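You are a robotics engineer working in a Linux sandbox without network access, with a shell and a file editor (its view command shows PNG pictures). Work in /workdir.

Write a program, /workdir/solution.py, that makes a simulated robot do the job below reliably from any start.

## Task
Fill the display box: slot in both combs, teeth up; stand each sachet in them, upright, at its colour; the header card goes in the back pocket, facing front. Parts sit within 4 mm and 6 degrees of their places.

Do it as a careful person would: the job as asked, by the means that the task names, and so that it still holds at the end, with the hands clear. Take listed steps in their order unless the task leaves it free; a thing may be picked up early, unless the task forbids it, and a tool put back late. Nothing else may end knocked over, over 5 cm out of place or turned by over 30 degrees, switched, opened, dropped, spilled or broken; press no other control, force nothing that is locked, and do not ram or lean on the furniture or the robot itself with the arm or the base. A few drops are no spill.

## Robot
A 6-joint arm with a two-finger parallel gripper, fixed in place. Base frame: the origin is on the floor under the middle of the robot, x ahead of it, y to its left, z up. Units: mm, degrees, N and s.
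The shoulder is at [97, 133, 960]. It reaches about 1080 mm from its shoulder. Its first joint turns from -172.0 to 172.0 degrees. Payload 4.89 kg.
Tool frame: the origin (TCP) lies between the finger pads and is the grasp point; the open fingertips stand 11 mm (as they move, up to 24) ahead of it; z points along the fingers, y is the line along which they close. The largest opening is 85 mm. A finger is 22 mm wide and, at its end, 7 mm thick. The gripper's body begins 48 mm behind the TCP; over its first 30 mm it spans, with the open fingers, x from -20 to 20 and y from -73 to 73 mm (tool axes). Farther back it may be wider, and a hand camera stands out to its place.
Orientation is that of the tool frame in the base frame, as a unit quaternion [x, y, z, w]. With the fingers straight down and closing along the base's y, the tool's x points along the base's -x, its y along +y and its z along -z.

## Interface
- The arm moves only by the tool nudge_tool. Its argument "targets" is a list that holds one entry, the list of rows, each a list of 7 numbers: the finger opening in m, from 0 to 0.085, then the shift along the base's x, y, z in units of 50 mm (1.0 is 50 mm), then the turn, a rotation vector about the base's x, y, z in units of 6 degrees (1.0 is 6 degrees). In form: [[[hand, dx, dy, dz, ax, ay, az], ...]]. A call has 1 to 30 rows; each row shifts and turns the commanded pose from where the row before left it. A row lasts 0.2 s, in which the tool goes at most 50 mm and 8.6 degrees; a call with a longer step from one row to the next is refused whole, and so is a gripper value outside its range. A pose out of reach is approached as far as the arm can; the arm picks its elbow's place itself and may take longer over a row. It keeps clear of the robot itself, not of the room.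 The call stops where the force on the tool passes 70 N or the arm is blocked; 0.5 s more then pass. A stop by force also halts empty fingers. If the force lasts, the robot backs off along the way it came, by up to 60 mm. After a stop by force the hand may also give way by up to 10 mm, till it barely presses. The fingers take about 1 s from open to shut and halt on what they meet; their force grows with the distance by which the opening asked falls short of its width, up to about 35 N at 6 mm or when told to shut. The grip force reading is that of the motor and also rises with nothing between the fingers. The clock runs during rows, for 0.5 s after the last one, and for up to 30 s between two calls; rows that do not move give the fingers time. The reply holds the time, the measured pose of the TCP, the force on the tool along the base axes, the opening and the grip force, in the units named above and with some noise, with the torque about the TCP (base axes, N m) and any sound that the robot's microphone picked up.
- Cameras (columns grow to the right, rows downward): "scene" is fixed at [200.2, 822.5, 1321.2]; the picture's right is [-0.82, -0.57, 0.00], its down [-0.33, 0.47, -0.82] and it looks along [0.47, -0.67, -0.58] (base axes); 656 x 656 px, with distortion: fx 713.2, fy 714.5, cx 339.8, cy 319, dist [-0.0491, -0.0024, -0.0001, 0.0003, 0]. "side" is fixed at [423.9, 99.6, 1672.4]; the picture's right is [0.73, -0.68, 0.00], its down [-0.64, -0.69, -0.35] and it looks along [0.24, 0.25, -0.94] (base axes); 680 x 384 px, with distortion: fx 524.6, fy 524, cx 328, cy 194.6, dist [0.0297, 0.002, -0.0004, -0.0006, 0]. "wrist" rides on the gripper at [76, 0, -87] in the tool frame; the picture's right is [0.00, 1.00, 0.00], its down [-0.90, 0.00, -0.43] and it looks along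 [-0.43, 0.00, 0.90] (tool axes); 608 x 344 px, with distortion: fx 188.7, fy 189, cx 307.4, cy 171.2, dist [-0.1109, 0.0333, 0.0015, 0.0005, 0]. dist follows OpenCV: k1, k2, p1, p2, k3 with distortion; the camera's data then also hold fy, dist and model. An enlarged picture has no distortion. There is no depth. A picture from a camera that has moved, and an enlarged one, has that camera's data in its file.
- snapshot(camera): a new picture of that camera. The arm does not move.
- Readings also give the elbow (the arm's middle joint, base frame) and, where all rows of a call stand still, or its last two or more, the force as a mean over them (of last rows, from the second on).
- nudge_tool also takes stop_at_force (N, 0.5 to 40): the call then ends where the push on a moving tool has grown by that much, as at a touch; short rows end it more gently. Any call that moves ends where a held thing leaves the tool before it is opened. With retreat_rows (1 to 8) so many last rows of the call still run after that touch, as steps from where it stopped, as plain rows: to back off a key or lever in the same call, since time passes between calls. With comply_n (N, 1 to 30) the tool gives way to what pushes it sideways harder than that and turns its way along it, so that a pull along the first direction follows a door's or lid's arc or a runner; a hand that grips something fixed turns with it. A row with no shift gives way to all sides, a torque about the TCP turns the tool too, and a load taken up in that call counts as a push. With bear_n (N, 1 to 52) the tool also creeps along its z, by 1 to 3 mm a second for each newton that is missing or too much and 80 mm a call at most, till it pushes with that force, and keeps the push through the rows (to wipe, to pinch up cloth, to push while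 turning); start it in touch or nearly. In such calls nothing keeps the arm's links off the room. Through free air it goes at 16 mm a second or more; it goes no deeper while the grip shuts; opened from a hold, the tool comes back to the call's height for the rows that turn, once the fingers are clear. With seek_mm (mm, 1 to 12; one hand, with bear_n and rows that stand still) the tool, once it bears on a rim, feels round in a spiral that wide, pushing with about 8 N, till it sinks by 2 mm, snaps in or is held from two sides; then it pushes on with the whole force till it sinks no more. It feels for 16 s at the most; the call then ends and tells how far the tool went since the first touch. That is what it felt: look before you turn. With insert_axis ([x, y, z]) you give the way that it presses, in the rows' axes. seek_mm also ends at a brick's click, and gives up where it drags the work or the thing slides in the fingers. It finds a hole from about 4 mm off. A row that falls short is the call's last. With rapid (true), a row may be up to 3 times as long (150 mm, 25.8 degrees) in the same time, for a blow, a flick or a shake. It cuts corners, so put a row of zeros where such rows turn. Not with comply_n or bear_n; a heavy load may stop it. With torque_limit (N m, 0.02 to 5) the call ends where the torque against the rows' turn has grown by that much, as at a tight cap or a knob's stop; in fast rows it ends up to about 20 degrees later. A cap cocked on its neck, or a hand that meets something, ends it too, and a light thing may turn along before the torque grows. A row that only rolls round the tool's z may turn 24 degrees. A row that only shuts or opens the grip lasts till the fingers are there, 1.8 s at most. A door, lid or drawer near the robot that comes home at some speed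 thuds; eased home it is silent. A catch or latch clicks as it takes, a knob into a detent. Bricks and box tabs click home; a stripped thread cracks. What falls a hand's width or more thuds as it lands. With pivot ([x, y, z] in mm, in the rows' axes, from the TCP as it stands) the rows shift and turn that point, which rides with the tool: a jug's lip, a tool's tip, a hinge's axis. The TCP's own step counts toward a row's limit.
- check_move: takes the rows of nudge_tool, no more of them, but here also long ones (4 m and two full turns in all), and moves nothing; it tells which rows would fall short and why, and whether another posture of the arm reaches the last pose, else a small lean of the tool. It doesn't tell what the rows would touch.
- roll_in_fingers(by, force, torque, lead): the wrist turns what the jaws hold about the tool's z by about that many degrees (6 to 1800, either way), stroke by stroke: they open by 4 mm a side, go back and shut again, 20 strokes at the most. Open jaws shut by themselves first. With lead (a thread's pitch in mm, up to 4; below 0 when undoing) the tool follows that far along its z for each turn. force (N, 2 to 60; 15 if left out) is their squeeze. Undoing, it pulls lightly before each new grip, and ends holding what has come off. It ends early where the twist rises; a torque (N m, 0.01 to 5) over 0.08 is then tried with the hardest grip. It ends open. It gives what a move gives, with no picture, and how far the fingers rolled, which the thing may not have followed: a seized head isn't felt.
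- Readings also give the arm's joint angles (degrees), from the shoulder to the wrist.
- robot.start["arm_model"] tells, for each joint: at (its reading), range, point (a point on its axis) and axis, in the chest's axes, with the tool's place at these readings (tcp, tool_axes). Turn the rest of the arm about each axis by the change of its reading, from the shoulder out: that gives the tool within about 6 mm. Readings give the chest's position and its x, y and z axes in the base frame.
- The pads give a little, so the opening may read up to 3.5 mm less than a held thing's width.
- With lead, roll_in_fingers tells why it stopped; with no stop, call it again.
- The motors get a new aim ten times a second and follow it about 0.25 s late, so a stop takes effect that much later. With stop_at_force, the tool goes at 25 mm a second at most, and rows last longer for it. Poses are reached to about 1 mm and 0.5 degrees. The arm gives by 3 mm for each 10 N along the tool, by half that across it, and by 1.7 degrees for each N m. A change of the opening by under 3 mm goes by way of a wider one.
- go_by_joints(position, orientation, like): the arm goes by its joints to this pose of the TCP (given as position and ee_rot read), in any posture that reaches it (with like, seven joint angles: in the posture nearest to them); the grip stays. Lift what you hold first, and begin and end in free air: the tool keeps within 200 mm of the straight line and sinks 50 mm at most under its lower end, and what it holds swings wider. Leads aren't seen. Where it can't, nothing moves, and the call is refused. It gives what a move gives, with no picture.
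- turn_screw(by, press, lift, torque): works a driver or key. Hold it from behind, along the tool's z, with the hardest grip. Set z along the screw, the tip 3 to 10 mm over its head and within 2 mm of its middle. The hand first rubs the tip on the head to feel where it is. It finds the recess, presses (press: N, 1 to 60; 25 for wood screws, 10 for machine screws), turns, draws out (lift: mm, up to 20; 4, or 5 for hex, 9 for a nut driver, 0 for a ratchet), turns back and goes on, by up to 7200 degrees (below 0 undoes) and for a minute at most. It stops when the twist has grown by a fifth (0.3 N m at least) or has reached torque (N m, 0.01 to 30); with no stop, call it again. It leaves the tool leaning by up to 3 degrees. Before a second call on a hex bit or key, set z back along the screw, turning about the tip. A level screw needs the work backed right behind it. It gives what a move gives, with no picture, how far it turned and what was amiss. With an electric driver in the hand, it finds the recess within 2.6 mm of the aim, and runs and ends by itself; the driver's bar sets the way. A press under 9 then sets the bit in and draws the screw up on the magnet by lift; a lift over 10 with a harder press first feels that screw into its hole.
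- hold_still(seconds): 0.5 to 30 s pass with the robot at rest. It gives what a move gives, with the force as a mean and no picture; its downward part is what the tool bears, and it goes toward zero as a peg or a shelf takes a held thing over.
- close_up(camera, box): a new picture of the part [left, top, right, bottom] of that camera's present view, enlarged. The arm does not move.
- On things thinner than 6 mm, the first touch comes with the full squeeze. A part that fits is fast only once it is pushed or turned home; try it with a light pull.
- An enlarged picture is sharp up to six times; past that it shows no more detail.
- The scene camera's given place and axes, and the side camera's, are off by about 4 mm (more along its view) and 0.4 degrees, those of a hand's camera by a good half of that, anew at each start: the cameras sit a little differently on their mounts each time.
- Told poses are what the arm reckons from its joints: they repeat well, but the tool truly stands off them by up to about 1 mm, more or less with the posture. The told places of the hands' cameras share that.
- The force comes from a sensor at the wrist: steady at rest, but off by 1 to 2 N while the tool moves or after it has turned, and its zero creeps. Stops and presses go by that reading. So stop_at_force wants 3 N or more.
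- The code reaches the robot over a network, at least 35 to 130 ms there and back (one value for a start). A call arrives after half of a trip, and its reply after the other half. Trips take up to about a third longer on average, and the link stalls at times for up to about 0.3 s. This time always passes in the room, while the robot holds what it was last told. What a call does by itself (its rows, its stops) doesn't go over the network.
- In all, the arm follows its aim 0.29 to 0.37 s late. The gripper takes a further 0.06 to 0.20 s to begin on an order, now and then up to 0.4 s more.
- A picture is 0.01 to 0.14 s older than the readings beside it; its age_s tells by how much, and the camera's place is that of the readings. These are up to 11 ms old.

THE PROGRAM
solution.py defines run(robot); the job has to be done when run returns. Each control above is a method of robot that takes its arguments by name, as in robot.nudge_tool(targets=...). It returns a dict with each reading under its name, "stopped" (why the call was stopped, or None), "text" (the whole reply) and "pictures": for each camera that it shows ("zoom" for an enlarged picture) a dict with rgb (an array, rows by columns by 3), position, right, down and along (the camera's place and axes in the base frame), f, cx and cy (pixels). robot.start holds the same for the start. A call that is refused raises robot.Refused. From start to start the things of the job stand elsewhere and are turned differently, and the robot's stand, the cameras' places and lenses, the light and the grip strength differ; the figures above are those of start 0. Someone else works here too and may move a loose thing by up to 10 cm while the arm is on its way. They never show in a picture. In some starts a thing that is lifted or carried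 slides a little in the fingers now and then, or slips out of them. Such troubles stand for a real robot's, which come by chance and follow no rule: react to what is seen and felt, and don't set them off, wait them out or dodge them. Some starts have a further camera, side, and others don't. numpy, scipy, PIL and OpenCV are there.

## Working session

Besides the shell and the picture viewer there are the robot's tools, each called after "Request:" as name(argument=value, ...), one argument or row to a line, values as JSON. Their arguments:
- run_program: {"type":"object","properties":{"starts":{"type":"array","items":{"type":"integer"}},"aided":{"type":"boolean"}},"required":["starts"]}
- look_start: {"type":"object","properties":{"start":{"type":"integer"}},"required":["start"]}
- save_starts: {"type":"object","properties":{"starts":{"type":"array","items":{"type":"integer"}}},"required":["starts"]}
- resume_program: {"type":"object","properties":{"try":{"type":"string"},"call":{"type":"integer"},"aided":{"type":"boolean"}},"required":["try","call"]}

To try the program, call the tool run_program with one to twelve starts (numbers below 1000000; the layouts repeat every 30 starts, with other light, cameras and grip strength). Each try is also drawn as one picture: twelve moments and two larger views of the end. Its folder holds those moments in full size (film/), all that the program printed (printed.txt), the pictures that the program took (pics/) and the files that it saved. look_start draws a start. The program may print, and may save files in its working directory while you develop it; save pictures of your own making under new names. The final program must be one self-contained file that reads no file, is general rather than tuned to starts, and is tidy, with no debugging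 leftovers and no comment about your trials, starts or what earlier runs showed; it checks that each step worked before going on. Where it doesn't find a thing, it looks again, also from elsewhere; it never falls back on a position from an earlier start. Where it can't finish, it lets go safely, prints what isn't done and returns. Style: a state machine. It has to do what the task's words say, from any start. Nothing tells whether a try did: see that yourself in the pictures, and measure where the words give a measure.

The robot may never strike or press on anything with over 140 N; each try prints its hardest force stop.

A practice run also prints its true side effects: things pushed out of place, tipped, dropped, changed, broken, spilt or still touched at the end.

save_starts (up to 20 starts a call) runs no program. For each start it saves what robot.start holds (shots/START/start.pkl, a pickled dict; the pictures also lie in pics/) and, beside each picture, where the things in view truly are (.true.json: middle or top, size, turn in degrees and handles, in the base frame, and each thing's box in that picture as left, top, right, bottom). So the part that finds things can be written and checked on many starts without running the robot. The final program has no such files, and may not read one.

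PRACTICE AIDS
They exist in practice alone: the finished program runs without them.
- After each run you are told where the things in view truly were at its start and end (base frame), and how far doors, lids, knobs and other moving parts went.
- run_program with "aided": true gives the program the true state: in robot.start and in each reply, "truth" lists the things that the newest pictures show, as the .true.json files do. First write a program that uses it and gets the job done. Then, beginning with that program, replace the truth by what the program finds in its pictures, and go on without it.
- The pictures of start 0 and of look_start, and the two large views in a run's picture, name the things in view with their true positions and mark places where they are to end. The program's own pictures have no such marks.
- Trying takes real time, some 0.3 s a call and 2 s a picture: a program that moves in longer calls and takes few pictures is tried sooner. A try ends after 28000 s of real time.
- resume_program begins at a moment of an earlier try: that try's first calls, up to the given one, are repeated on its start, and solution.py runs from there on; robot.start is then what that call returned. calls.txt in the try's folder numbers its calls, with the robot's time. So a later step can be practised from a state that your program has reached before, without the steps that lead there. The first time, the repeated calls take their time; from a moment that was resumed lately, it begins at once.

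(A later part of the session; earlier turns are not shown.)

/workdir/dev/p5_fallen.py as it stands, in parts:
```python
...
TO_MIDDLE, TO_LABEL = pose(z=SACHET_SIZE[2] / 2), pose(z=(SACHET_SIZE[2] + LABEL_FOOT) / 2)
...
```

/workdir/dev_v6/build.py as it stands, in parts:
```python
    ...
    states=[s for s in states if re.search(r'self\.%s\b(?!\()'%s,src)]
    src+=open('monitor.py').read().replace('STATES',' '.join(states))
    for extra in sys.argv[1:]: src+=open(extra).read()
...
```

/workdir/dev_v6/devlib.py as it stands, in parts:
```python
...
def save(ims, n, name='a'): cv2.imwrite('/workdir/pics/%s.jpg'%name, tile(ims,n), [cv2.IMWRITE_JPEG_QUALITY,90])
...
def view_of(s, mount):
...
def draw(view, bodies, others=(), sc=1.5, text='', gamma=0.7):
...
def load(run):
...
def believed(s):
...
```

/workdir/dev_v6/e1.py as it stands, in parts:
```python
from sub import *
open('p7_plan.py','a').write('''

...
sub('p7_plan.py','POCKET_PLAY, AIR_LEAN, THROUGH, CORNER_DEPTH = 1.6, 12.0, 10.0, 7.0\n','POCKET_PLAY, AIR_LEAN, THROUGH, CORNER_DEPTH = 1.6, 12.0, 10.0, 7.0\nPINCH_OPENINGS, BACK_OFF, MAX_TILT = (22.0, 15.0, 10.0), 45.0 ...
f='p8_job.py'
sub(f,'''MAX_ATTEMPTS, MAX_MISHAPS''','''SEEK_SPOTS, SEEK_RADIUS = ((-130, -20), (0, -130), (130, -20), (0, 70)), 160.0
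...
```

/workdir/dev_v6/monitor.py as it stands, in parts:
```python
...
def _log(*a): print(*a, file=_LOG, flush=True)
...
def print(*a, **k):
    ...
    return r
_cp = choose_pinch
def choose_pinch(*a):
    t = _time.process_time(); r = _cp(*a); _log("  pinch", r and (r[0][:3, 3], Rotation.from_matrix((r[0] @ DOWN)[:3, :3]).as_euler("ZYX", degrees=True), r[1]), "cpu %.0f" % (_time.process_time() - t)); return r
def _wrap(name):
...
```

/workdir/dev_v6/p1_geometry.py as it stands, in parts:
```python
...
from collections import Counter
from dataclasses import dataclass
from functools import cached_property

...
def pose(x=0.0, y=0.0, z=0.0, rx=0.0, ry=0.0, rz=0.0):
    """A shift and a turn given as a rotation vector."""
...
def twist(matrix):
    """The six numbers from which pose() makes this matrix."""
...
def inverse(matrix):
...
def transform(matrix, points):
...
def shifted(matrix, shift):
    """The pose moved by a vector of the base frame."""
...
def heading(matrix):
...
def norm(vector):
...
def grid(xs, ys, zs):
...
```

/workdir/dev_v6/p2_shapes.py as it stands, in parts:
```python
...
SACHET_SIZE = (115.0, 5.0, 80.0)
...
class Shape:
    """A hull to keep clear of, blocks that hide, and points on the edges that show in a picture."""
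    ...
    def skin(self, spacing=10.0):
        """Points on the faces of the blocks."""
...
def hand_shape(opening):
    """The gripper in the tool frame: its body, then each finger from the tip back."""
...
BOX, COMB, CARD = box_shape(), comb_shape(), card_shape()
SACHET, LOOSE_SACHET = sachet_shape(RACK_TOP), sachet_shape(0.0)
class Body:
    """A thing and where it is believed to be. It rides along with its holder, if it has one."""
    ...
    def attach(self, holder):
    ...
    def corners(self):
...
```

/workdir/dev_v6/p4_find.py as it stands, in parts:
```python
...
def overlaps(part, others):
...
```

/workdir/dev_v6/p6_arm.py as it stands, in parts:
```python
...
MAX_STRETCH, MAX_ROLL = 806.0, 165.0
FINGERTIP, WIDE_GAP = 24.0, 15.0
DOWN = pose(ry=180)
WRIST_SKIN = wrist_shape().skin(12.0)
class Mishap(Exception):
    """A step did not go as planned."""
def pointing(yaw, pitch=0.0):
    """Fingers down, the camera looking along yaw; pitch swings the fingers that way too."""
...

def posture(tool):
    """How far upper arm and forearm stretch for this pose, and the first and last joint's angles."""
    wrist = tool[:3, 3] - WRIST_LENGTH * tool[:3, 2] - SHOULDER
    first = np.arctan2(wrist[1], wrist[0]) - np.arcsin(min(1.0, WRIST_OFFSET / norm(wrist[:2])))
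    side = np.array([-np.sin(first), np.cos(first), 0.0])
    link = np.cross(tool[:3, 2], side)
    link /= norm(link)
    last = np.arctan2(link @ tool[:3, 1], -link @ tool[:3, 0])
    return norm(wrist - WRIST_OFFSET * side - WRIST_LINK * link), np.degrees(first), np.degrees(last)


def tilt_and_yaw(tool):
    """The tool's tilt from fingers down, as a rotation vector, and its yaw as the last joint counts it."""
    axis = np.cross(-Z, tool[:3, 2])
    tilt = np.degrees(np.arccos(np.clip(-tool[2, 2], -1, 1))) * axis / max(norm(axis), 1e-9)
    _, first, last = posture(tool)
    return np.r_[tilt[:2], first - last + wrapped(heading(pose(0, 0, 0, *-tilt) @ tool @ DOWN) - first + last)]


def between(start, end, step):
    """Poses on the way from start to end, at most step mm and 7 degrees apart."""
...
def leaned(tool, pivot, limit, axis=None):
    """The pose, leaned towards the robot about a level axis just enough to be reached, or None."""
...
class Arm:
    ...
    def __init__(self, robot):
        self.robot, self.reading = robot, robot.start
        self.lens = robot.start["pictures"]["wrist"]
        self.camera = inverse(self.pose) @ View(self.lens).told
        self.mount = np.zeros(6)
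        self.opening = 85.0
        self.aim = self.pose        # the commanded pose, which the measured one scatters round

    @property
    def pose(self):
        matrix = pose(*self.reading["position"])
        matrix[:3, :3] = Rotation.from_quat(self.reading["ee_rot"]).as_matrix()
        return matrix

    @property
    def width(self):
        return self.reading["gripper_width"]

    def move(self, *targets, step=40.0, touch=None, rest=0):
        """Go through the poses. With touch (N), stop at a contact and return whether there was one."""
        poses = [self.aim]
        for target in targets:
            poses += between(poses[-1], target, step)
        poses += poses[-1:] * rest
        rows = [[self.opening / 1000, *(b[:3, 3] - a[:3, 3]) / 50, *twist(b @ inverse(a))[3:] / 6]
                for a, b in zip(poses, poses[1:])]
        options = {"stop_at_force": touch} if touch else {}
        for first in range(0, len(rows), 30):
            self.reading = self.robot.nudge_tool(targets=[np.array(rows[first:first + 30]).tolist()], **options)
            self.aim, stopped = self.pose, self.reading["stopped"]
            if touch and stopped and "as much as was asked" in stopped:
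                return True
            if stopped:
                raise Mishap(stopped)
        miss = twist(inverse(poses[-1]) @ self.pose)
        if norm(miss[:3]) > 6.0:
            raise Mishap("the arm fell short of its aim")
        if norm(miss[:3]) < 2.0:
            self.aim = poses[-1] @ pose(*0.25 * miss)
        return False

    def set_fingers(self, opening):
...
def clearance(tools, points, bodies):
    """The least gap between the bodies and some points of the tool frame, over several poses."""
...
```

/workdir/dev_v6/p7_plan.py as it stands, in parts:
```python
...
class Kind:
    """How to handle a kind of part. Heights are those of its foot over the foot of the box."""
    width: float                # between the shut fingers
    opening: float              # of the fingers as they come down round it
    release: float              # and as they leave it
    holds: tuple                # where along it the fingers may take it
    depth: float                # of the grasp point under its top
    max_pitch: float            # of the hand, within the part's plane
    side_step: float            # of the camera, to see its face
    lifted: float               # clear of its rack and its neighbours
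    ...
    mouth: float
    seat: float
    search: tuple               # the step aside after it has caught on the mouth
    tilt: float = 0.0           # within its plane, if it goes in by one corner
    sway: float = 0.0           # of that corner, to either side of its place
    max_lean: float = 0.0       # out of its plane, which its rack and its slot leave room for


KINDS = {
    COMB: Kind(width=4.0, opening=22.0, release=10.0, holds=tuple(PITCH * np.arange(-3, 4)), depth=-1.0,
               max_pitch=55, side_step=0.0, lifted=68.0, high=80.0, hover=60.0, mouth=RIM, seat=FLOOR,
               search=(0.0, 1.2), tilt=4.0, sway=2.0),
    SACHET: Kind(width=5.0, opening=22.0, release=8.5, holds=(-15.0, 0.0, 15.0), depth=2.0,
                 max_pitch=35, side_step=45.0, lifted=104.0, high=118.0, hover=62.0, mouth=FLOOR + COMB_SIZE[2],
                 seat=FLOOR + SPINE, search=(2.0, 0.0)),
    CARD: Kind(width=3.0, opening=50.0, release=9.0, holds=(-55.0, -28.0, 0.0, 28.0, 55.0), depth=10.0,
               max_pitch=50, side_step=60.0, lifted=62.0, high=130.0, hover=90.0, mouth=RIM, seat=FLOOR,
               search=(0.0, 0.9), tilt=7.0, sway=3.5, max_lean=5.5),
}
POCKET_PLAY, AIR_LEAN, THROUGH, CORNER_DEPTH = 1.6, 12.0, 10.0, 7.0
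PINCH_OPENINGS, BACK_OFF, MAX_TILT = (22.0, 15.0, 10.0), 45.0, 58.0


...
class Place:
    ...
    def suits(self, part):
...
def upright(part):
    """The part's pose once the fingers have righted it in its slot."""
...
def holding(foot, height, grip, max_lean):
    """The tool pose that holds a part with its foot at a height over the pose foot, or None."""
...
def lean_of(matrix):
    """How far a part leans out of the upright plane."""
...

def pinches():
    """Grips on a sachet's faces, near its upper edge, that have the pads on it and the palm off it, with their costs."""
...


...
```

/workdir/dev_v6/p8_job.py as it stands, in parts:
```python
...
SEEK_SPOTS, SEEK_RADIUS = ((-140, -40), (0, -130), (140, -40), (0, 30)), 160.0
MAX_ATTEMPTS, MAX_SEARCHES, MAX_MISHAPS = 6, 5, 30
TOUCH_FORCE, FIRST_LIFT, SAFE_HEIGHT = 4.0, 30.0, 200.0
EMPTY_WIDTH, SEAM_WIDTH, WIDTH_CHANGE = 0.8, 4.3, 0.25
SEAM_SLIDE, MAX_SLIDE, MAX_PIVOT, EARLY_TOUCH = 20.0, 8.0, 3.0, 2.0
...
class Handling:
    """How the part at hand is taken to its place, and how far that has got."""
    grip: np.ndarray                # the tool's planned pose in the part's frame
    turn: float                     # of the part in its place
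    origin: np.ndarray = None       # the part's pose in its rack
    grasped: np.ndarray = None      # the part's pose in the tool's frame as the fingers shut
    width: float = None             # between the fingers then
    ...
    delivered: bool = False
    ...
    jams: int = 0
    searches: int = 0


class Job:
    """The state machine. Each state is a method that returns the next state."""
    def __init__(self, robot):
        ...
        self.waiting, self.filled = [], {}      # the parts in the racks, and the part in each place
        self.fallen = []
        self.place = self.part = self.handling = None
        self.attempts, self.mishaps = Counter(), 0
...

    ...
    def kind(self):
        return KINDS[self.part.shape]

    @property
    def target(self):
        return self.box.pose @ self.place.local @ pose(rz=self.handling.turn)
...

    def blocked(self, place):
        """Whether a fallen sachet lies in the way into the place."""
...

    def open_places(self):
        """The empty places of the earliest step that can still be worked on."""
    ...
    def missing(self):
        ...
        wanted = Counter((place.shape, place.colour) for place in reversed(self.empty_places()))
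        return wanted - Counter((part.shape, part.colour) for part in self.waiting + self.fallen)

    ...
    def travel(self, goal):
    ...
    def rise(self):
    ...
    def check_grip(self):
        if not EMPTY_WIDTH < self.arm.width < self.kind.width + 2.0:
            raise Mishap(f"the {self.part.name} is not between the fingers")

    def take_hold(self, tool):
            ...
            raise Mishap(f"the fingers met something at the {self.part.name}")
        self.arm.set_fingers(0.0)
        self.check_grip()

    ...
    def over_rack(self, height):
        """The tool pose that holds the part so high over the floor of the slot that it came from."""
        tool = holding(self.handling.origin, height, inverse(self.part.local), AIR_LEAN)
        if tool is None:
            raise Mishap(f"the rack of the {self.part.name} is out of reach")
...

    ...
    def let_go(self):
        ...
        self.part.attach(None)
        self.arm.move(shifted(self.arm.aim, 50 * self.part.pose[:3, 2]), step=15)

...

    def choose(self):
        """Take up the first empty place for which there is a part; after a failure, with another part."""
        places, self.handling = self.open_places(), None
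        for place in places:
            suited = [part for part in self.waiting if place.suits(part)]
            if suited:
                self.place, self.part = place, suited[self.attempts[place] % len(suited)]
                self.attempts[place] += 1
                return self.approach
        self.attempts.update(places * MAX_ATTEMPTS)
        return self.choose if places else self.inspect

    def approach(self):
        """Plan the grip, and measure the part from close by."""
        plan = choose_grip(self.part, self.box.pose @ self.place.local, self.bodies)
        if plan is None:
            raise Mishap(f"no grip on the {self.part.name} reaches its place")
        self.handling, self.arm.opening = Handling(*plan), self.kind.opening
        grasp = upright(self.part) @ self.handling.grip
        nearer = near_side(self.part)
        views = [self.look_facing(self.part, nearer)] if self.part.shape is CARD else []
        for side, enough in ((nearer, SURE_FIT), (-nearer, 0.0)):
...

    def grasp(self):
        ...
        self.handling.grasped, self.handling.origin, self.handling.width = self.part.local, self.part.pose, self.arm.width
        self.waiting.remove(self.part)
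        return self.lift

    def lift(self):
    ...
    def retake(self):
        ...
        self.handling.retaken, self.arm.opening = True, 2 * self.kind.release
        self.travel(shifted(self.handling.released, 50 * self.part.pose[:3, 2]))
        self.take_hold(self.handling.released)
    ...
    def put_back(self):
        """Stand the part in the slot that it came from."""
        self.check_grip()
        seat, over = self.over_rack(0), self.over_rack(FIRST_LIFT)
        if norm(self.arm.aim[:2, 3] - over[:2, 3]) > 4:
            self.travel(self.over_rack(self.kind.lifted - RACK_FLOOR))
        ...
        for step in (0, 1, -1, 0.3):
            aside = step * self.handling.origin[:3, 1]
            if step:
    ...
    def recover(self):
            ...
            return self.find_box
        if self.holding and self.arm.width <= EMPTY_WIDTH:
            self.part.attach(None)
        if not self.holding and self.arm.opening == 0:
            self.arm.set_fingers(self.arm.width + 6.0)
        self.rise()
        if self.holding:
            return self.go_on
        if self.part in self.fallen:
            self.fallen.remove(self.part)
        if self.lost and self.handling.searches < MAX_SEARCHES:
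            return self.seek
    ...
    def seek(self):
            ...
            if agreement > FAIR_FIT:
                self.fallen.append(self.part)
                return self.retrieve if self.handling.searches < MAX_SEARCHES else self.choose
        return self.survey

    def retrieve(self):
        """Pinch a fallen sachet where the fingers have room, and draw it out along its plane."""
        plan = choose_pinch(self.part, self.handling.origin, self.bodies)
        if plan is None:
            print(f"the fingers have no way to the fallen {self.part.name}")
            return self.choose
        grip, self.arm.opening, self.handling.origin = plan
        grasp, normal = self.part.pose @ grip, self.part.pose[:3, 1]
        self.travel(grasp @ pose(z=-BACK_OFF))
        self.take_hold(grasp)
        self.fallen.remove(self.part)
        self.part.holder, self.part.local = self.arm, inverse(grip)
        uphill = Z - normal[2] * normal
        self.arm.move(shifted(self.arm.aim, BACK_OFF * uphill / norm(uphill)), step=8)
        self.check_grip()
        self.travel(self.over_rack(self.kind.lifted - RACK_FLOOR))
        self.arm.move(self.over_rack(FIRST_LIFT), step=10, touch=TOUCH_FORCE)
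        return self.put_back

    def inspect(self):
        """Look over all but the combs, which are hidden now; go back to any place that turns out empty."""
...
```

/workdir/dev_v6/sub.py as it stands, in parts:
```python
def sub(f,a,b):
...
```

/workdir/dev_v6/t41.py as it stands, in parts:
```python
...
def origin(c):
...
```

View /workdir/pics/a.jpg

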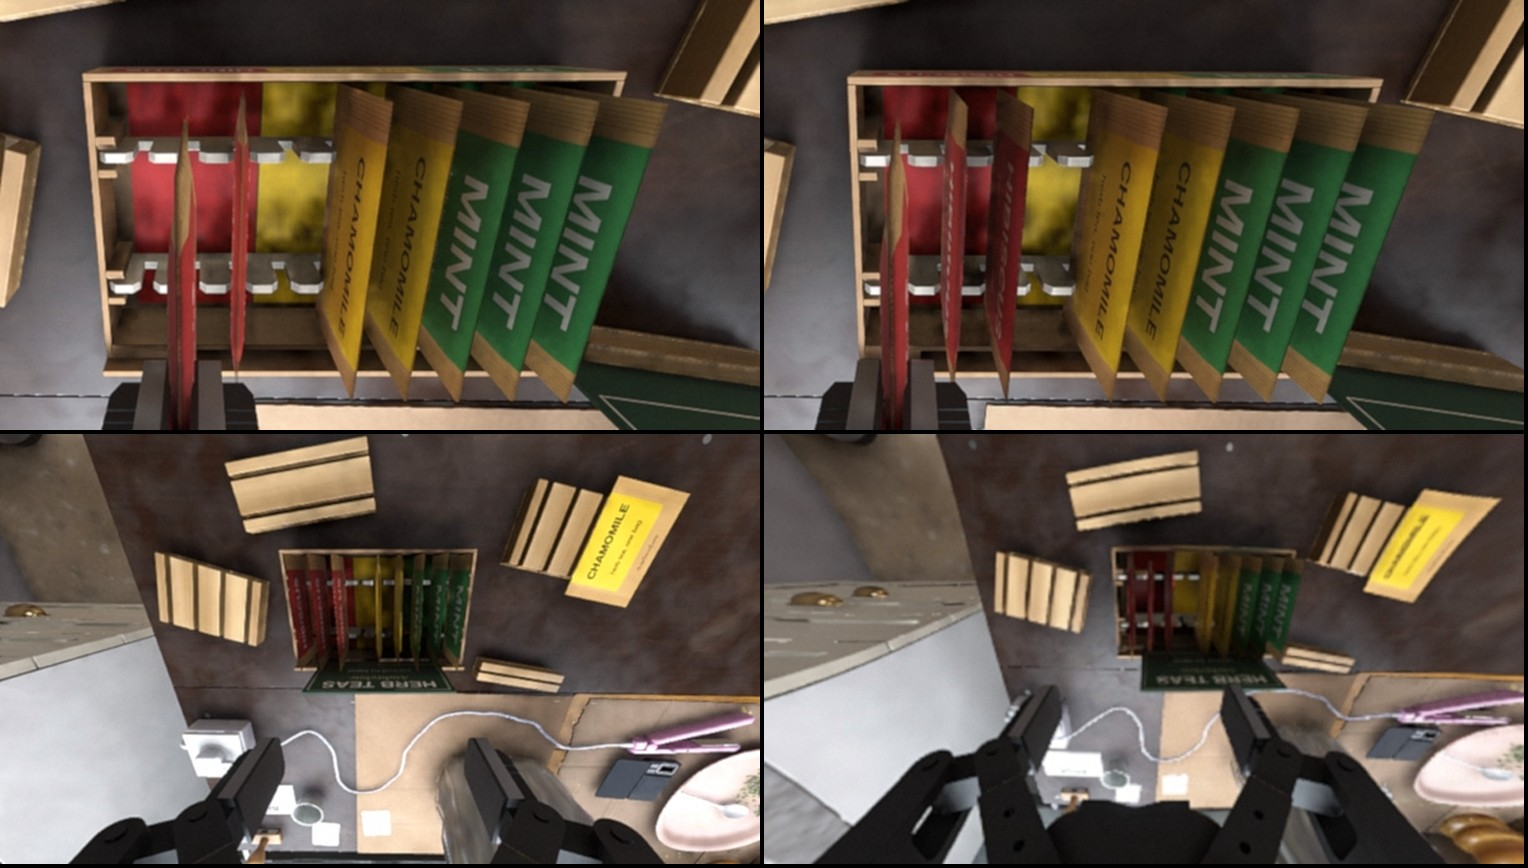

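```bash
cd /workdir/dev; cat sub.py; cat > e6.py <<'E'
from sub import *
sub('p1_geometry.py','from dataclasses import dataclass\n','from dataclasses import dataclass, replace\n')
sub('p6_arm.py','''def posture(tool):''','''def tilt_of(tool):
    return np.degrees(np.arccos(np.clip(-tool[2, 2], -1, 1)))


def uphill(tool):
    """The steepest way up along the pads."""
    way = Z - tool[2, 1] * tool[:3, 1]
    return way / norm(way)


def posture(tool):''')
sub('p6_arm.py','''    tilt = np.degrees(np.arccos(np.clip(-tool[2, 2], -1, 1))) * axis / max(norm(axis), 1e-9)''','''    tilt = tilt_of(tool) * axis / max(norm(axis), 1e-9)''')
sub('p6_arm.py','''    def move(self, *targets''','''    @property
    def gripping(self):
        return self.width > self.opening + EMPTY_WIDTH

    def move(self, *targets''')
sub('p6_arm.py','FINGERTIP, WIDE_GAP = 24.0, 15.0','FINGERTIP, WIDE_GAP, EMPTY_WIDTH = 24.0, 15.0, 0.8')
sub('p7_plan.py','''    search: tuple               # the step aside after it has caught on the mouth
''','''    search: tuple               # the step aside after it has caught on the mouth
    rack: Shape                 # its share of the rack, from the floor of its slot up
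''')
sub('p7_plan.py','''    max_lean: float = 0.0       # out of its plane, which its rack and its slot leave room for
''','''    max_lean: float = 0.0       # out of its plane, which its rack and its slot leave room for
    feel: float = 0.0           # how far the fingers feel on past the grasp, for what it lies on
    doubt: float = 1.0          # about where its foot is, when it is stood back
''')
sub('p7_plan.py','search=(0.0, 1.2), tilt','search=(0.0, 1.2), rack=Shape((156, 44, 12)), tilt')
sub('p7_plan.py','search=(2.0, 0.0)),','search=(2.0, 0.0), rack=Shape((86, 31, 24))),')
sub('p7_plan.py','search=(0.0, 0.9), tilt','search=(0.0, 0.9), rack=Shape((126, 26, 22)), tilt')
sub('p7_plan.py','''PINCH_OPENINGS, BACK_OFF, MAX_TILT = (22.0, 15.0, 10.0), 45.0, 58.0
''','')
s=open('p7_plan.py').read(); s=s[:s.index('def pinches')].rstrip()+'\n'; open('p7_plan.py','w').write(s)
open('p8_rescue.py','w').write('''# ---------------------------------------------------------------- taking up a sachet that has fallen
# One that stands or leans is pinched by its faces and stood upright in an empty slot of a rack.
# One that lies flat is first spanned by its long edges and stood there on its end.

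BACK_OFF, MAX_TILT, TIP_GAP = 45.0, 58.0, 3.0
PINCHED = [replace(KINDS[SACHET], opening=opening) for opening in (22.0, 15.0, 10.0)]
SPANNED = replace(KINDS[SACHET], width=SACHET_SIZE[2], opening=85.0, release=85.0, feel=10.0, doubt=2.5)
UPRIGHT = [pose(rz=turn) for turn in (0, 180)]
ON_END = [turn @ pose(z=SACHET_SIZE[0] / 2, ry=end) @ inverse(TO_MIDDLE) for turn in UPRIGHT for end in (-90, 90)]


def pinches():
    """Grips on the faces, near the upper edge, that have the pads on the sachet and the palm off it; and their costs."""
    half_x, _, top = SACHET.size / (2, 2, 1)
    spots = [(x, top) for x in np.linspace(-45, 45, 7)] + [*itertools.product((-half_x, half_x), (45, 57, 69))]
    pads, palm = grid((-10, 0, 10), 0, (16, 22)), grid((-10, 0, 10), 0, (-18, -30))
    for (x, z), pitch, side, shallow in itertools.product(spots, np.arange(-60, 61, 15), (0, 180), (0, 1)):
        grip = pose(x, 0, z) @ pointing(side, pitch) @ pose(z=2 - 12 * shallow)
        on = [np.all(np.abs(transform(inverse(TO_MIDDLE) @ grip, points)) <= SACHET.size / 2, axis=1).mean()
              for points in (pads, palm)]
        if on[0] > 0.8 and on[1] == 0:
            yield grip, abs(pitch) / 30 + abs(x) / 40 + 2 * shallow


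def spans():
    """Grips across the long edges, the hand slanting and the corners of its fingertips just short of them; and their costs."""
    for x, roll, face, side, slant in itertools.product(np.linspace(-40, 40, 5), (-20, -10, 0, 10, 20), (-90, 90),
                                                        (0, 180), (-45, -35, 35, 45)):
        square = TO_MIDDLE @ pose(x, rx=roll + face) @ pose(rz=side)
        depth = SACHET_SIZE[2] / 2 * np.sin(np.radians(abs(roll))) - TIP_GAP
        yield square @ pose(z=depth, ry=slant) @ pose(11 * np.sign(slant), 0, -11), 8 + abs(roll) / 5 + abs(x) / 40


def choose_rescue(sachet, slots, bodies, table):
    """The best kind of hold, grip, slot and stance in it for a fallen sachet, or None."""
    def room(tools, hand):
        reached = [*tools, shifted(tools[0], 2 * BACK_OFF * Z)]
        if tilt_of(tools[0]) > MAX_TILT or any(leaned(tool, tool[:3, 3], 0) is None for tool in reached):
            return 0.0
        return min(clearance(tools, hand, others), transform(tools[0], hand)[:, 2].min() - table)

    others, options = [body for body in bodies if body is not sachet], []
    for kind, grips, stances in (*((kind, pinches(), UPRIGHT) for kind in PINCHED), (SPANNED, spans(), ON_END)):
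        hand = np.r_[WRIST_SKIN, hand_shape(kind.opening).skin(7.0), hand_shape(kind.width - 2).skin(7.0)]
        for grip, cost in grips:
            grasp = sachet.pose @ grip
            gap = room([grasp @ pose(z=-back) for back in np.linspace(0, BACK_OFF, 3)], hand)
            if gap > 0:
                options.append((cost + tilt_of(grasp) / 15 + 40 / kind.opening - min(gap, 5.0), kind, grip, stances, hand))
    for _, kind, grip, stances, hand in sorted(options, key=lambda option: option[0]):
        stands = [(room([slot @ stance @ grip], hand), slot, stance) for slot in slots for stance in stances]
        gap, slot, stance = max(stands, key=lambda stand: stand[0], default=(0.0, None, None))
        if gap > 2.0:
            return kind, grip, slot, stance
    return None
''')
import os; os.rename('p8_job.py','p9_job.py'); J='p9_job.py'
sub(J,'MAX_ATTEMPTS, MAX_SEARCHES, MAX_MISHAPS = 6, 5, 30','MAX_ATTEMPTS, MAX_SEARCHES, MAX_MISHAPS = 6, 10, 40')
sub(J,'EMPTY_WIDTH, SEAM_WIDTH, WIDTH_CHANGE = 0.8, 4.3, 0.25','SQUEEZE, SEAM_WIDTH, WIDTH_CHANGE = 8.0, 4.3, 0.25')
sub(J,'''    grip: np.ndarray                # the tool's planned''','''    kind: Kind
    grip: np.ndarray                # the tool's planned''')
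sub(J,'''    grasped: np.ndarray = None ''','''    stance: np.ndarray = None       # from that to the pose in which it is stood there after a fall
    grasped: np.ndarray = None ''')
sub(J,'''    searches: int = 0
''','''    searches: int = 0
    left_at: int = 0                # how many places were filled when it was left lying
''')
sub(J,'''        self.fallen = []
''','''        self.fallen = {}                        # the sachets that lie about, each with its handling
        self.emptied = []                       # the blocks of rack that parts were taken from
''')
sub(J,'''        return KINDS[self.part.shape]

    @property
    def target''','''        return self.handling.kind

    @property
    def target''')
sub(J,'''    def blocked(self, place):''','''    def racks(self):
        return self.emptied + [Body("rack", KINDS[part.shape].rack, upright(part)) for part in self.waiting]

    def free_slots(self):
        others = [body for body in self.bodies if body is not self.part]
        return [rack.pose for rack in self.emptied
                if rack.shape is KINDS[SACHET].rack and not overlaps(Body("sachet", SACHET, rack.pose), others)]

    def blocked(self, place):''')
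sub(J,'for part in self.waiting + self.fallen)','for part in [*self.waiting, *self.fallen])')
sub(J,'''        if not EMPTY_WIDTH < self.arm.width < self.kind.width + 2.0:''','''        if not self.arm.gripping or self.arm.width > self.kind.width + 2.0:''')
sub(J,'''        self.arm.set_fingers(0.0)
''','''        if self.kind.feel:
            self.arm.move(shifted(tool, -self.kind.feel * uphill(tool)), step=1.2, touch=TOUCH_FORCE)
        self.arm.set_fingers(max(0.0, self.kind.width - SQUEEZE))
''')
sub(J,'''        tool = holding(self.handling.origin, height, inverse(self.part.local), AIR_LEAN)
''','''        stance = np.eye(4) if self.handling.stance is None else self.handling.stance
        tool = holding(self.handling.origin, height, stance @ inverse(self.part.local), AIR_LEAN)
''')
sub(J,'''        self.arm.move(shifted(self.arm.aim, 50 * self.part.pose[:3, 2]), step=15)''','''        self.arm.move(shifted(self.arm.aim, 50 * uphill(self.arm.aim)), step=15)''')
between(J,'    def choose(self):','    def approach','''    def choose(self):
        """Take up the first empty place for which there is a part; after a failure, with another part.

        Before the card comes, go back to any sachet left lying that may have more room round it by now.
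        """
        places, self.handling = self.open_places(), None
        lying = [part for part, handling in self.fallen.items()
                 if handling.left_at < len(self.filled) and handling.searches < MAX_SEARCHES]
        for place in places:
            suited = [part for part in self.waiting if place.suits(part)]
            if suited and not (lying and place.shape is CARD):
                self.place, self.part = place, suited[self.attempts[place] % len(suited)]
                self.attempts[place] += 1
                return self.approach
        if lying:
            self.part, self.handling = lying[0], self.fallen.pop(lying[0])
            return self.seek
        self.attempts.update(places * MAX_ATTEMPTS)
        return self.choose if places else self.inspect

''')
sub(J,'''        self.handling, self.arm.opening = Handling(*plan), self.kind.opening
''','''        self.handling = Handling(KINDS[self.part.shape], *plan)
        self.arm.opening = self.kind.opening
''')
sub(J,'''        self.waiting.remove(self.part)
''','''        self.waiting.remove(self.part)
        self.emptied.append(Body("rack", self.kind.rack, self.part.pose))
''')
sub(J,'''        self.travel(shifted(self.handling.released, 50 * self.part.pose[:3, 2]))''','''        self.travel(shifted(self.handling.released, 50 * uphill(self.handling.released)))''')
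sub(J,'''        """Stand the part in the slot that it came from."""''','''        """Stand the part in the rack."""''')
sub(J,'''        if norm(self.arm.aim[:2, 3] - over[:2, 3]) > 4:''','''        if self.handling.stance is not None or norm(self.arm.aim[:2, 3] - over[:2, 3]) > 4:''')
sub(J,'aside = step * self.handling.origin[:3, 1]','aside = step * self.kind.doubt * self.handling.origin[:3, 1]')
sub(J,'''        if self.holding and self.arm.width <= EMPTY_WIDTH:
            self.part.attach(None)
        if not self.holding and self.arm.opening == 0:
            self.arm.set_fingers(self.arm.width + 6.0)
        self.rise()
        if self.holding:
            return self.go_on
        if self.part in self.fallen:
            self.fallen.remove(self.part)
''','''        if self.holding and not self.arm.gripping:
            self.part.attach(None)
        if not self.holding and (self.arm.gripping or self.arm.opening == 0):
            self.arm.set_fingers(min(85.0, self.arm.width + 6.0))
        self.rise()
        if self.holding:
            return self.go_on if self.handling.stance is None else self.put_back
        self.fallen.pop(self.part, None)
''')
sub(J,'''                self.fallen.append(self.part)
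''','''                self.fallen[self.part] = self.handling
                self.handling.delivered, self.handling.left_at = False, len(self.filled)
''')
between(J,'    def retrieve(self):','    def inspect','''    def retrieve(self):
        """Take a fallen sachet where the fingers have room, and lift it clear."""
        plan = choose_rescue(self.part, self.free_slots(), self.bodies + self.racks(), self.box.pose[2, 3])
        if plan is None:
            print(f"the fingers have no way to the fallen {self.part.name}")
            return self.choose
        self.handling.kind, grip, self.handling.origin, self.handling.stance = plan
        self.arm.opening, grasp = self.kind.opening, self.part.pose @ grip
        self.travel(grasp @ pose(z=-BACK_OFF))
        self.take_hold(grasp)
        del self.fallen[self.part]
        along_pads = twist(inverse(grasp) @ self.arm.pose) * (1, 0, 1, 0, 1, 0)
        self.part.holder, self.part.local = self.arm, inverse(grip @ pose(*along_pads))
        self.arm.move(shifted(self.arm.aim, BACK_OFF * uphill(grasp)), step=8)
        return self.put_back

''')
sub('monitor.py','''_cp = choose_pinch
def choose_pinch(*a):
    t = _time.process_time(); r = _cp(*a); _log("  pinch", r and (r[0][:3, 3], Rotation.from_matrix((r[0] @ DOWN)[:3, :3]).as_euler("ZYX", degrees=True), r[1]), "cpu %.0f" % (_time.process_time() - t)); return r''','''_cp = choose_rescue
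def choose_rescue(*a):
    t = _time.process_time(); r = _cp(*a); _log("PRINT rescue", r and "open %.0f at %s tilt %.0f/%.0f slot %s" % (r[0].opening, r[1][:3, 3], tilt_of(a[0].pose @ r[1]), tilt_of(r[2] @ r[3] @ r[1]), r[2][:2, 3]), "cpu %.0f" % (_time.process_time() - t)); return r''')
E
python3 e6.py && python3 build.py && grep -n "self.kind" p9_job.py | head -50
```

```text
def sub(f,a,b):
    s=open(f).read(); assert s.count(a)==1,(f,a,s.count(a)); open(f,'w').write(s.replace(a,b))
def between(f,a,b,new):
    s=open(f).read(); assert s.count(a)==1,(f,a,s.count(a)); i=s.index(a); j=s.index(b,i); open(f,'w').write(s[:i]+new+s[j:])
1803 lines
218:        if not self.arm.gripping or self.arm.width > self.kind.width + 2.0:
224:        if self.kind.feel:
225:            self.arm.move(shifted(tool, -self.kind.feel * uphill(tool)), step=1.2, touch=TOUCH_FORCE)
226:        self.arm.set_fingers(max(0.0, self.kind.width - SQUEEZE))
279:        self.arm.set_fingers(self.kind.release)
355:        self.arm.opening = self.kind.opening
367:        tools = picking(foot, grip, self.kind)
377:        self.emptied.append(Body("rack", self.kind.rack, self.part.pose))
382:        for height, step in ((FIRST_LIFT, 10), (self.kind.lifted - RACK_FLOOR, 25)):
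420:        aside = SEARCH_STEPS[self.handling.jams] * self.target[:3, :2] @ self.kind.search
445:        self.box.pose = shifted(self.box.pose, BOX_YIELD * self.kind.sway * near_end(self.target) * self.target[:3, 0])
464:        self.handling.retaken, self.arm.opening = True, 2 * self.kind.release
476:            self.travel(self.over_rack(self.kind.lifted - RACK_FLOOR))
479:            aside = step * self.kind.doubt * self.handling.origin[:3, 1]
542:        self.arm.opening, grasp = self.kind.opening, self.part.pose @ grip
```

```bash
cd /workdir/dev; cat > t41.py <<'E'
from devlib import *
C=pickle.load(open('/workdir/cases027.pkl','rb')); F=pickle.load(open('/workdir/found027.pkl','rb'))
def one(k):
    c=C[k]; S=load(c['run']); first=[b for b in believed([s for s in S if s['tag'].startswith('approach')][0]) if b.shape is not BOX]
    racks=[Body('rack',KINDS[b.shape].rack,upright(b)) for b in first]; now=believed(c['shots'][-1])
    slots=[r.pose for r in racks if r.shape is KINDS[SACHET].rack and not overlaps(Body('s',SACHET,r.pose),now)]
    b=Body('s',SACHET,F[k],c['colour']); t=time.time(); r=choose_rescue(b,slots,now+racks,720.)
    return '%2d lean %2.0f tilt %3.0f z %.0f-%.0f slots %d '%(k,lean_of(b.pose),np.degrees(np.arccos(b.pose[2,2])),b.corners()[:,2].min(),b.corners()[:,2].max(),len(slots))+('-' if r is None else 'open %.0f %s tool tilt %.0f/%.0f'%(r[0].opening,r[1][:3,3].round(),tilt_of(b.pose@r[1]),tilt_of(r[2]@r[3]@r[1])))+' %.0fs'%(time.time()-t)
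from multiprocessing import Pool
with Pool(2) as P: print('\n'.join(P.map(one,[k for k in range(len(C)) if k not in (2,12,13,28,30,32)])))
E
time python3 t41.py
```

```text
 0 lean 63 tilt  63 z 765-806 slots 3 - 2s
 1 lean 75 tilt 105 z 764-791 slots 4 open 85 [-37.  18.  40.] tool tilt 38/55 3s
 3 lean 75 tilt 105 z 766-792 slots 6 - 2s
 4 lean 89 tilt  90 z 766-774 slots 1 open 85 [ 37. -18.  40.] tool tilt 36/55 2s
 5 lean 71 tilt  96 z 736-785 slots 3 open 85 [ 3. 18. 40.] tool tilt 18/55 3s
 6 lean 12 tilt  55 z 724-862 slots 4 open 22 [56.  0. 56.] tool tilt 15/45 2s
 7 lean  3 tilt  22 z 732-849 slots 5 open 22 [-1.  0. 78.] tool tilt 9/30 3s
 8 lean 88 tilt  91 z 764-775 slots 1 open 85 [  3. -18.  40.] tool tilt 37/55 2s
 9 lean 41 tilt  41 z 759-823 slots 4 - 5s
10 lean 51 tilt  52 z 752-822 slots 6 open 22 [-65.   0.  52.] tool tilt 57/45 6s
11 lean 14 tilt  14 z 748-828 slots 1 open 22 [ 0. -0. 90.] tool tilt 14/0 4s
14 lean 61 tilt  61 z 745-789 slots 8 open 85 [40. 19. 40.] tool tilt 52/45 2s
15 lean  3 tilt  18 z 731-842 slots 1 open 22 [-1.  0. 78.] tool tilt 4/15 4s
16 lean  8 tilt 172 z 721-801 slots 5 - 0s
17 lean 46 tilt  89 z 737-822 slots 7 open 85 [-0. 19. 40.] tool tilt 1/45 2s
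18 lean 17 tilt  19 z 752-847 slots 1 open 15 [-1.  0. 78.] tool tilt 18/15 4s
19 lean 20 tilt  20 z 765-847 slots 4 open 22 [44.  0. 78.] tool tilt 24/15 3s
20 lean  0 tilt  90 z 725-840 slots 4 open 22 [ 1.  0. 79.] tool tilt 45/45 6s
21 lean 89 tilt  89 z 737-743 slots 5 - 4s
22 lean 55 tilt  55 z 766-817 slots 8 open 85 [-40. -19.  40.] tool tilt 55/45 5s
23 lean 17 tilt  26 z 724-835 slots 1 open 22 [-1.  0. 78.] tool tilt 17/15 5s
24 lean 89 tilt  90 z 766-773 slots 3 - 2s
25 lean 74 tilt  90 z 733-770 slots 6 open 85 [-17. -18.  40.] tool tilt 19/55 3s
26 lean 89 tilt  90 z 736-743 slots 1 open 85 [-17. -18.  40.] tool tilt 35/55 5s
27 lean 30 tilt  30 z 773-845 slots 4 open 22 [-0.  0. 90.] tool tilt 30/0 5s
29 lean 89 tilt  91 z 766-774 slots 6 - 3s
31 lean 89 tilt  90 z 772-778 slots 7 open 85 [-40. -19.  40.] tool tilt 45/45 3s
33 lean 21 tilt  21 z 762-839 slots 7 open 22 [-0.  0. 90.] tool tilt 21/0 5s
34 lean 89 tilt  89 z 766-774 slots 1 open 85 [-37.  18.  40.] tool tilt 36/55 3s
35 lean 88 tilt  92 z 765-776 slots 2 open 85 [ 37. -18.  40.] tool tilt 36/55 3s
36 lean 77 tilt  95 z 737-773 slots 6 open 85 [ -3. -18.  40.] tool tilt 47/55 3s
real	1m13.696s
user	2m17.941s
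sys	0m5.720s
```

```bash
cd /workdir/dev; cat > t43.py <<'E'
from devlib import *
C=pickle.load(open('/workdir/cases027.pkl','rb')); F=pickle.load(open('/workdir/found027.pkl','rb'))
ims=[]
for k in map(int,sys.argv[1:]):
    c=C[k]; s=c['shots'][3]; v=view_of(s,s['mount']); b=Body('s',LOOSE_SACHET,F[k],c['colour'])
    ims.append(draw(v,[b],believed(s),sc=1.0,text=str(k),gamma=0.8))
save(ims,2)
E
python3 t43.py 0 3 9 16 21 24 29 17
```

```text
(no output)
```

View /workdir/pics/a.jpg

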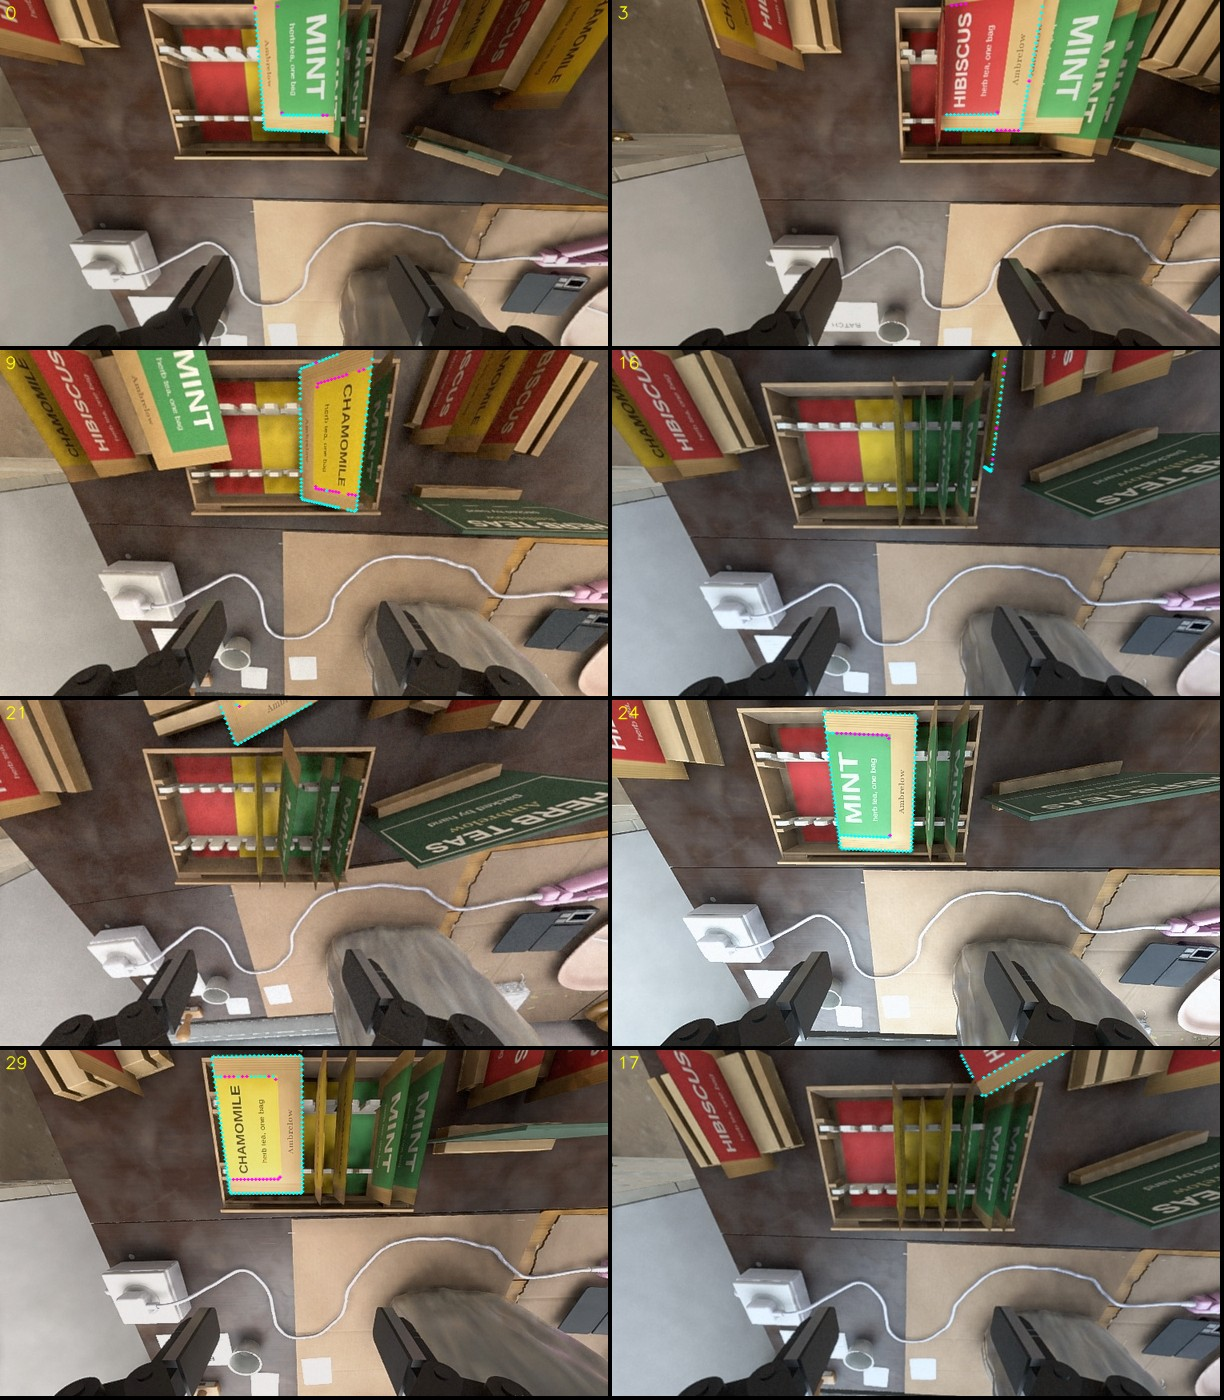

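```bash
cd /workdir/dev; cat > x_flat.py <<'E'

# ---- experiment: drop sachets near their racks again and again; nothing is placed
_round = [0]; ROUNDS = 3
def _choose_x(self):
    self.handling = None
    sach = [p for p in self.waiting if p.shape is SACHET]
    _log("PRINT round", _round[0], "waiting", len(sach), "fallen", len(self.fallen))
    if _round[0] >= ROUNDS: return None
    _round[0] += 1
    self.rng = np.random.default_rng(int(abs(self.box.pose[0, 3]) * 1000) + _round[0])
    self.part = sach[self.rng.integers(len(sach))]
    self.place = [p for p in self.places if p.suits(self.part)][1]
    return self.approach
_choose_x.__name__ = "choose"; Job.choose = _choose_x
def _carry_x(self):
    r = self.rng
    for _ in range(300):
        d = r.uniform(-220, 220, 2); foot = pose(*(self.handling.origin[:2, 3] + d), self.box.pose[2, 3] + r.uniform(12, 50), rz=heading(self.handling.origin) + r.uniform(-60, 60)) @ pose(rx=r.uniform(-14, 14))
        tool = foot @ inverse(self.part.local); local = transform(inverse(self.front), foot[:3, 3])
        if not (-230 < local[1] < 40 and abs(local[0]) < 330) or leaned(tool, tool[:3, 3], 0) is None or norm(foot[:2, 3]) < 560: continue
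        if clearance([foot], SACHET.skin(8.0), self.standing) > 45 and clearance([foot], SACHET.skin(8.0), self.racks()) > 5 and clearance([tool], WRIST_SKIN, self.standing) > 15: break
    else: return self.put_back
    self.travel(tool); self.arm.set_fingers(30.0); self.part.attach(None); self.arm.move(rest=4)
    self.arm.move(shifted(self.arm.aim, 40 * Z))
    _show(self); raise Mishap("the held thing left the tool")
def _show(self):
    seen = {}
    for cam in ("scene",):
        for t in self.robot.r.snapshot(camera=cam)["truth"]:
            if t["name"].endswith(" sachet") and (t.get("tilt", 9) > 6 or min(abs(t["centre"][2] - 764), abs(t["centre"][2] - 776)) > 1): seen[tuple(t["centre"])] = t
    for t in seen.values(): _log("FALLEN", {k: v for k, v in t.items() if k != "box"})
_carry_x.__name__ = "carry"; Job.carry = _carry_x
_judge = lambda job: None
E
python3 build.py x_flat.py
```

```text
1836 lines
```

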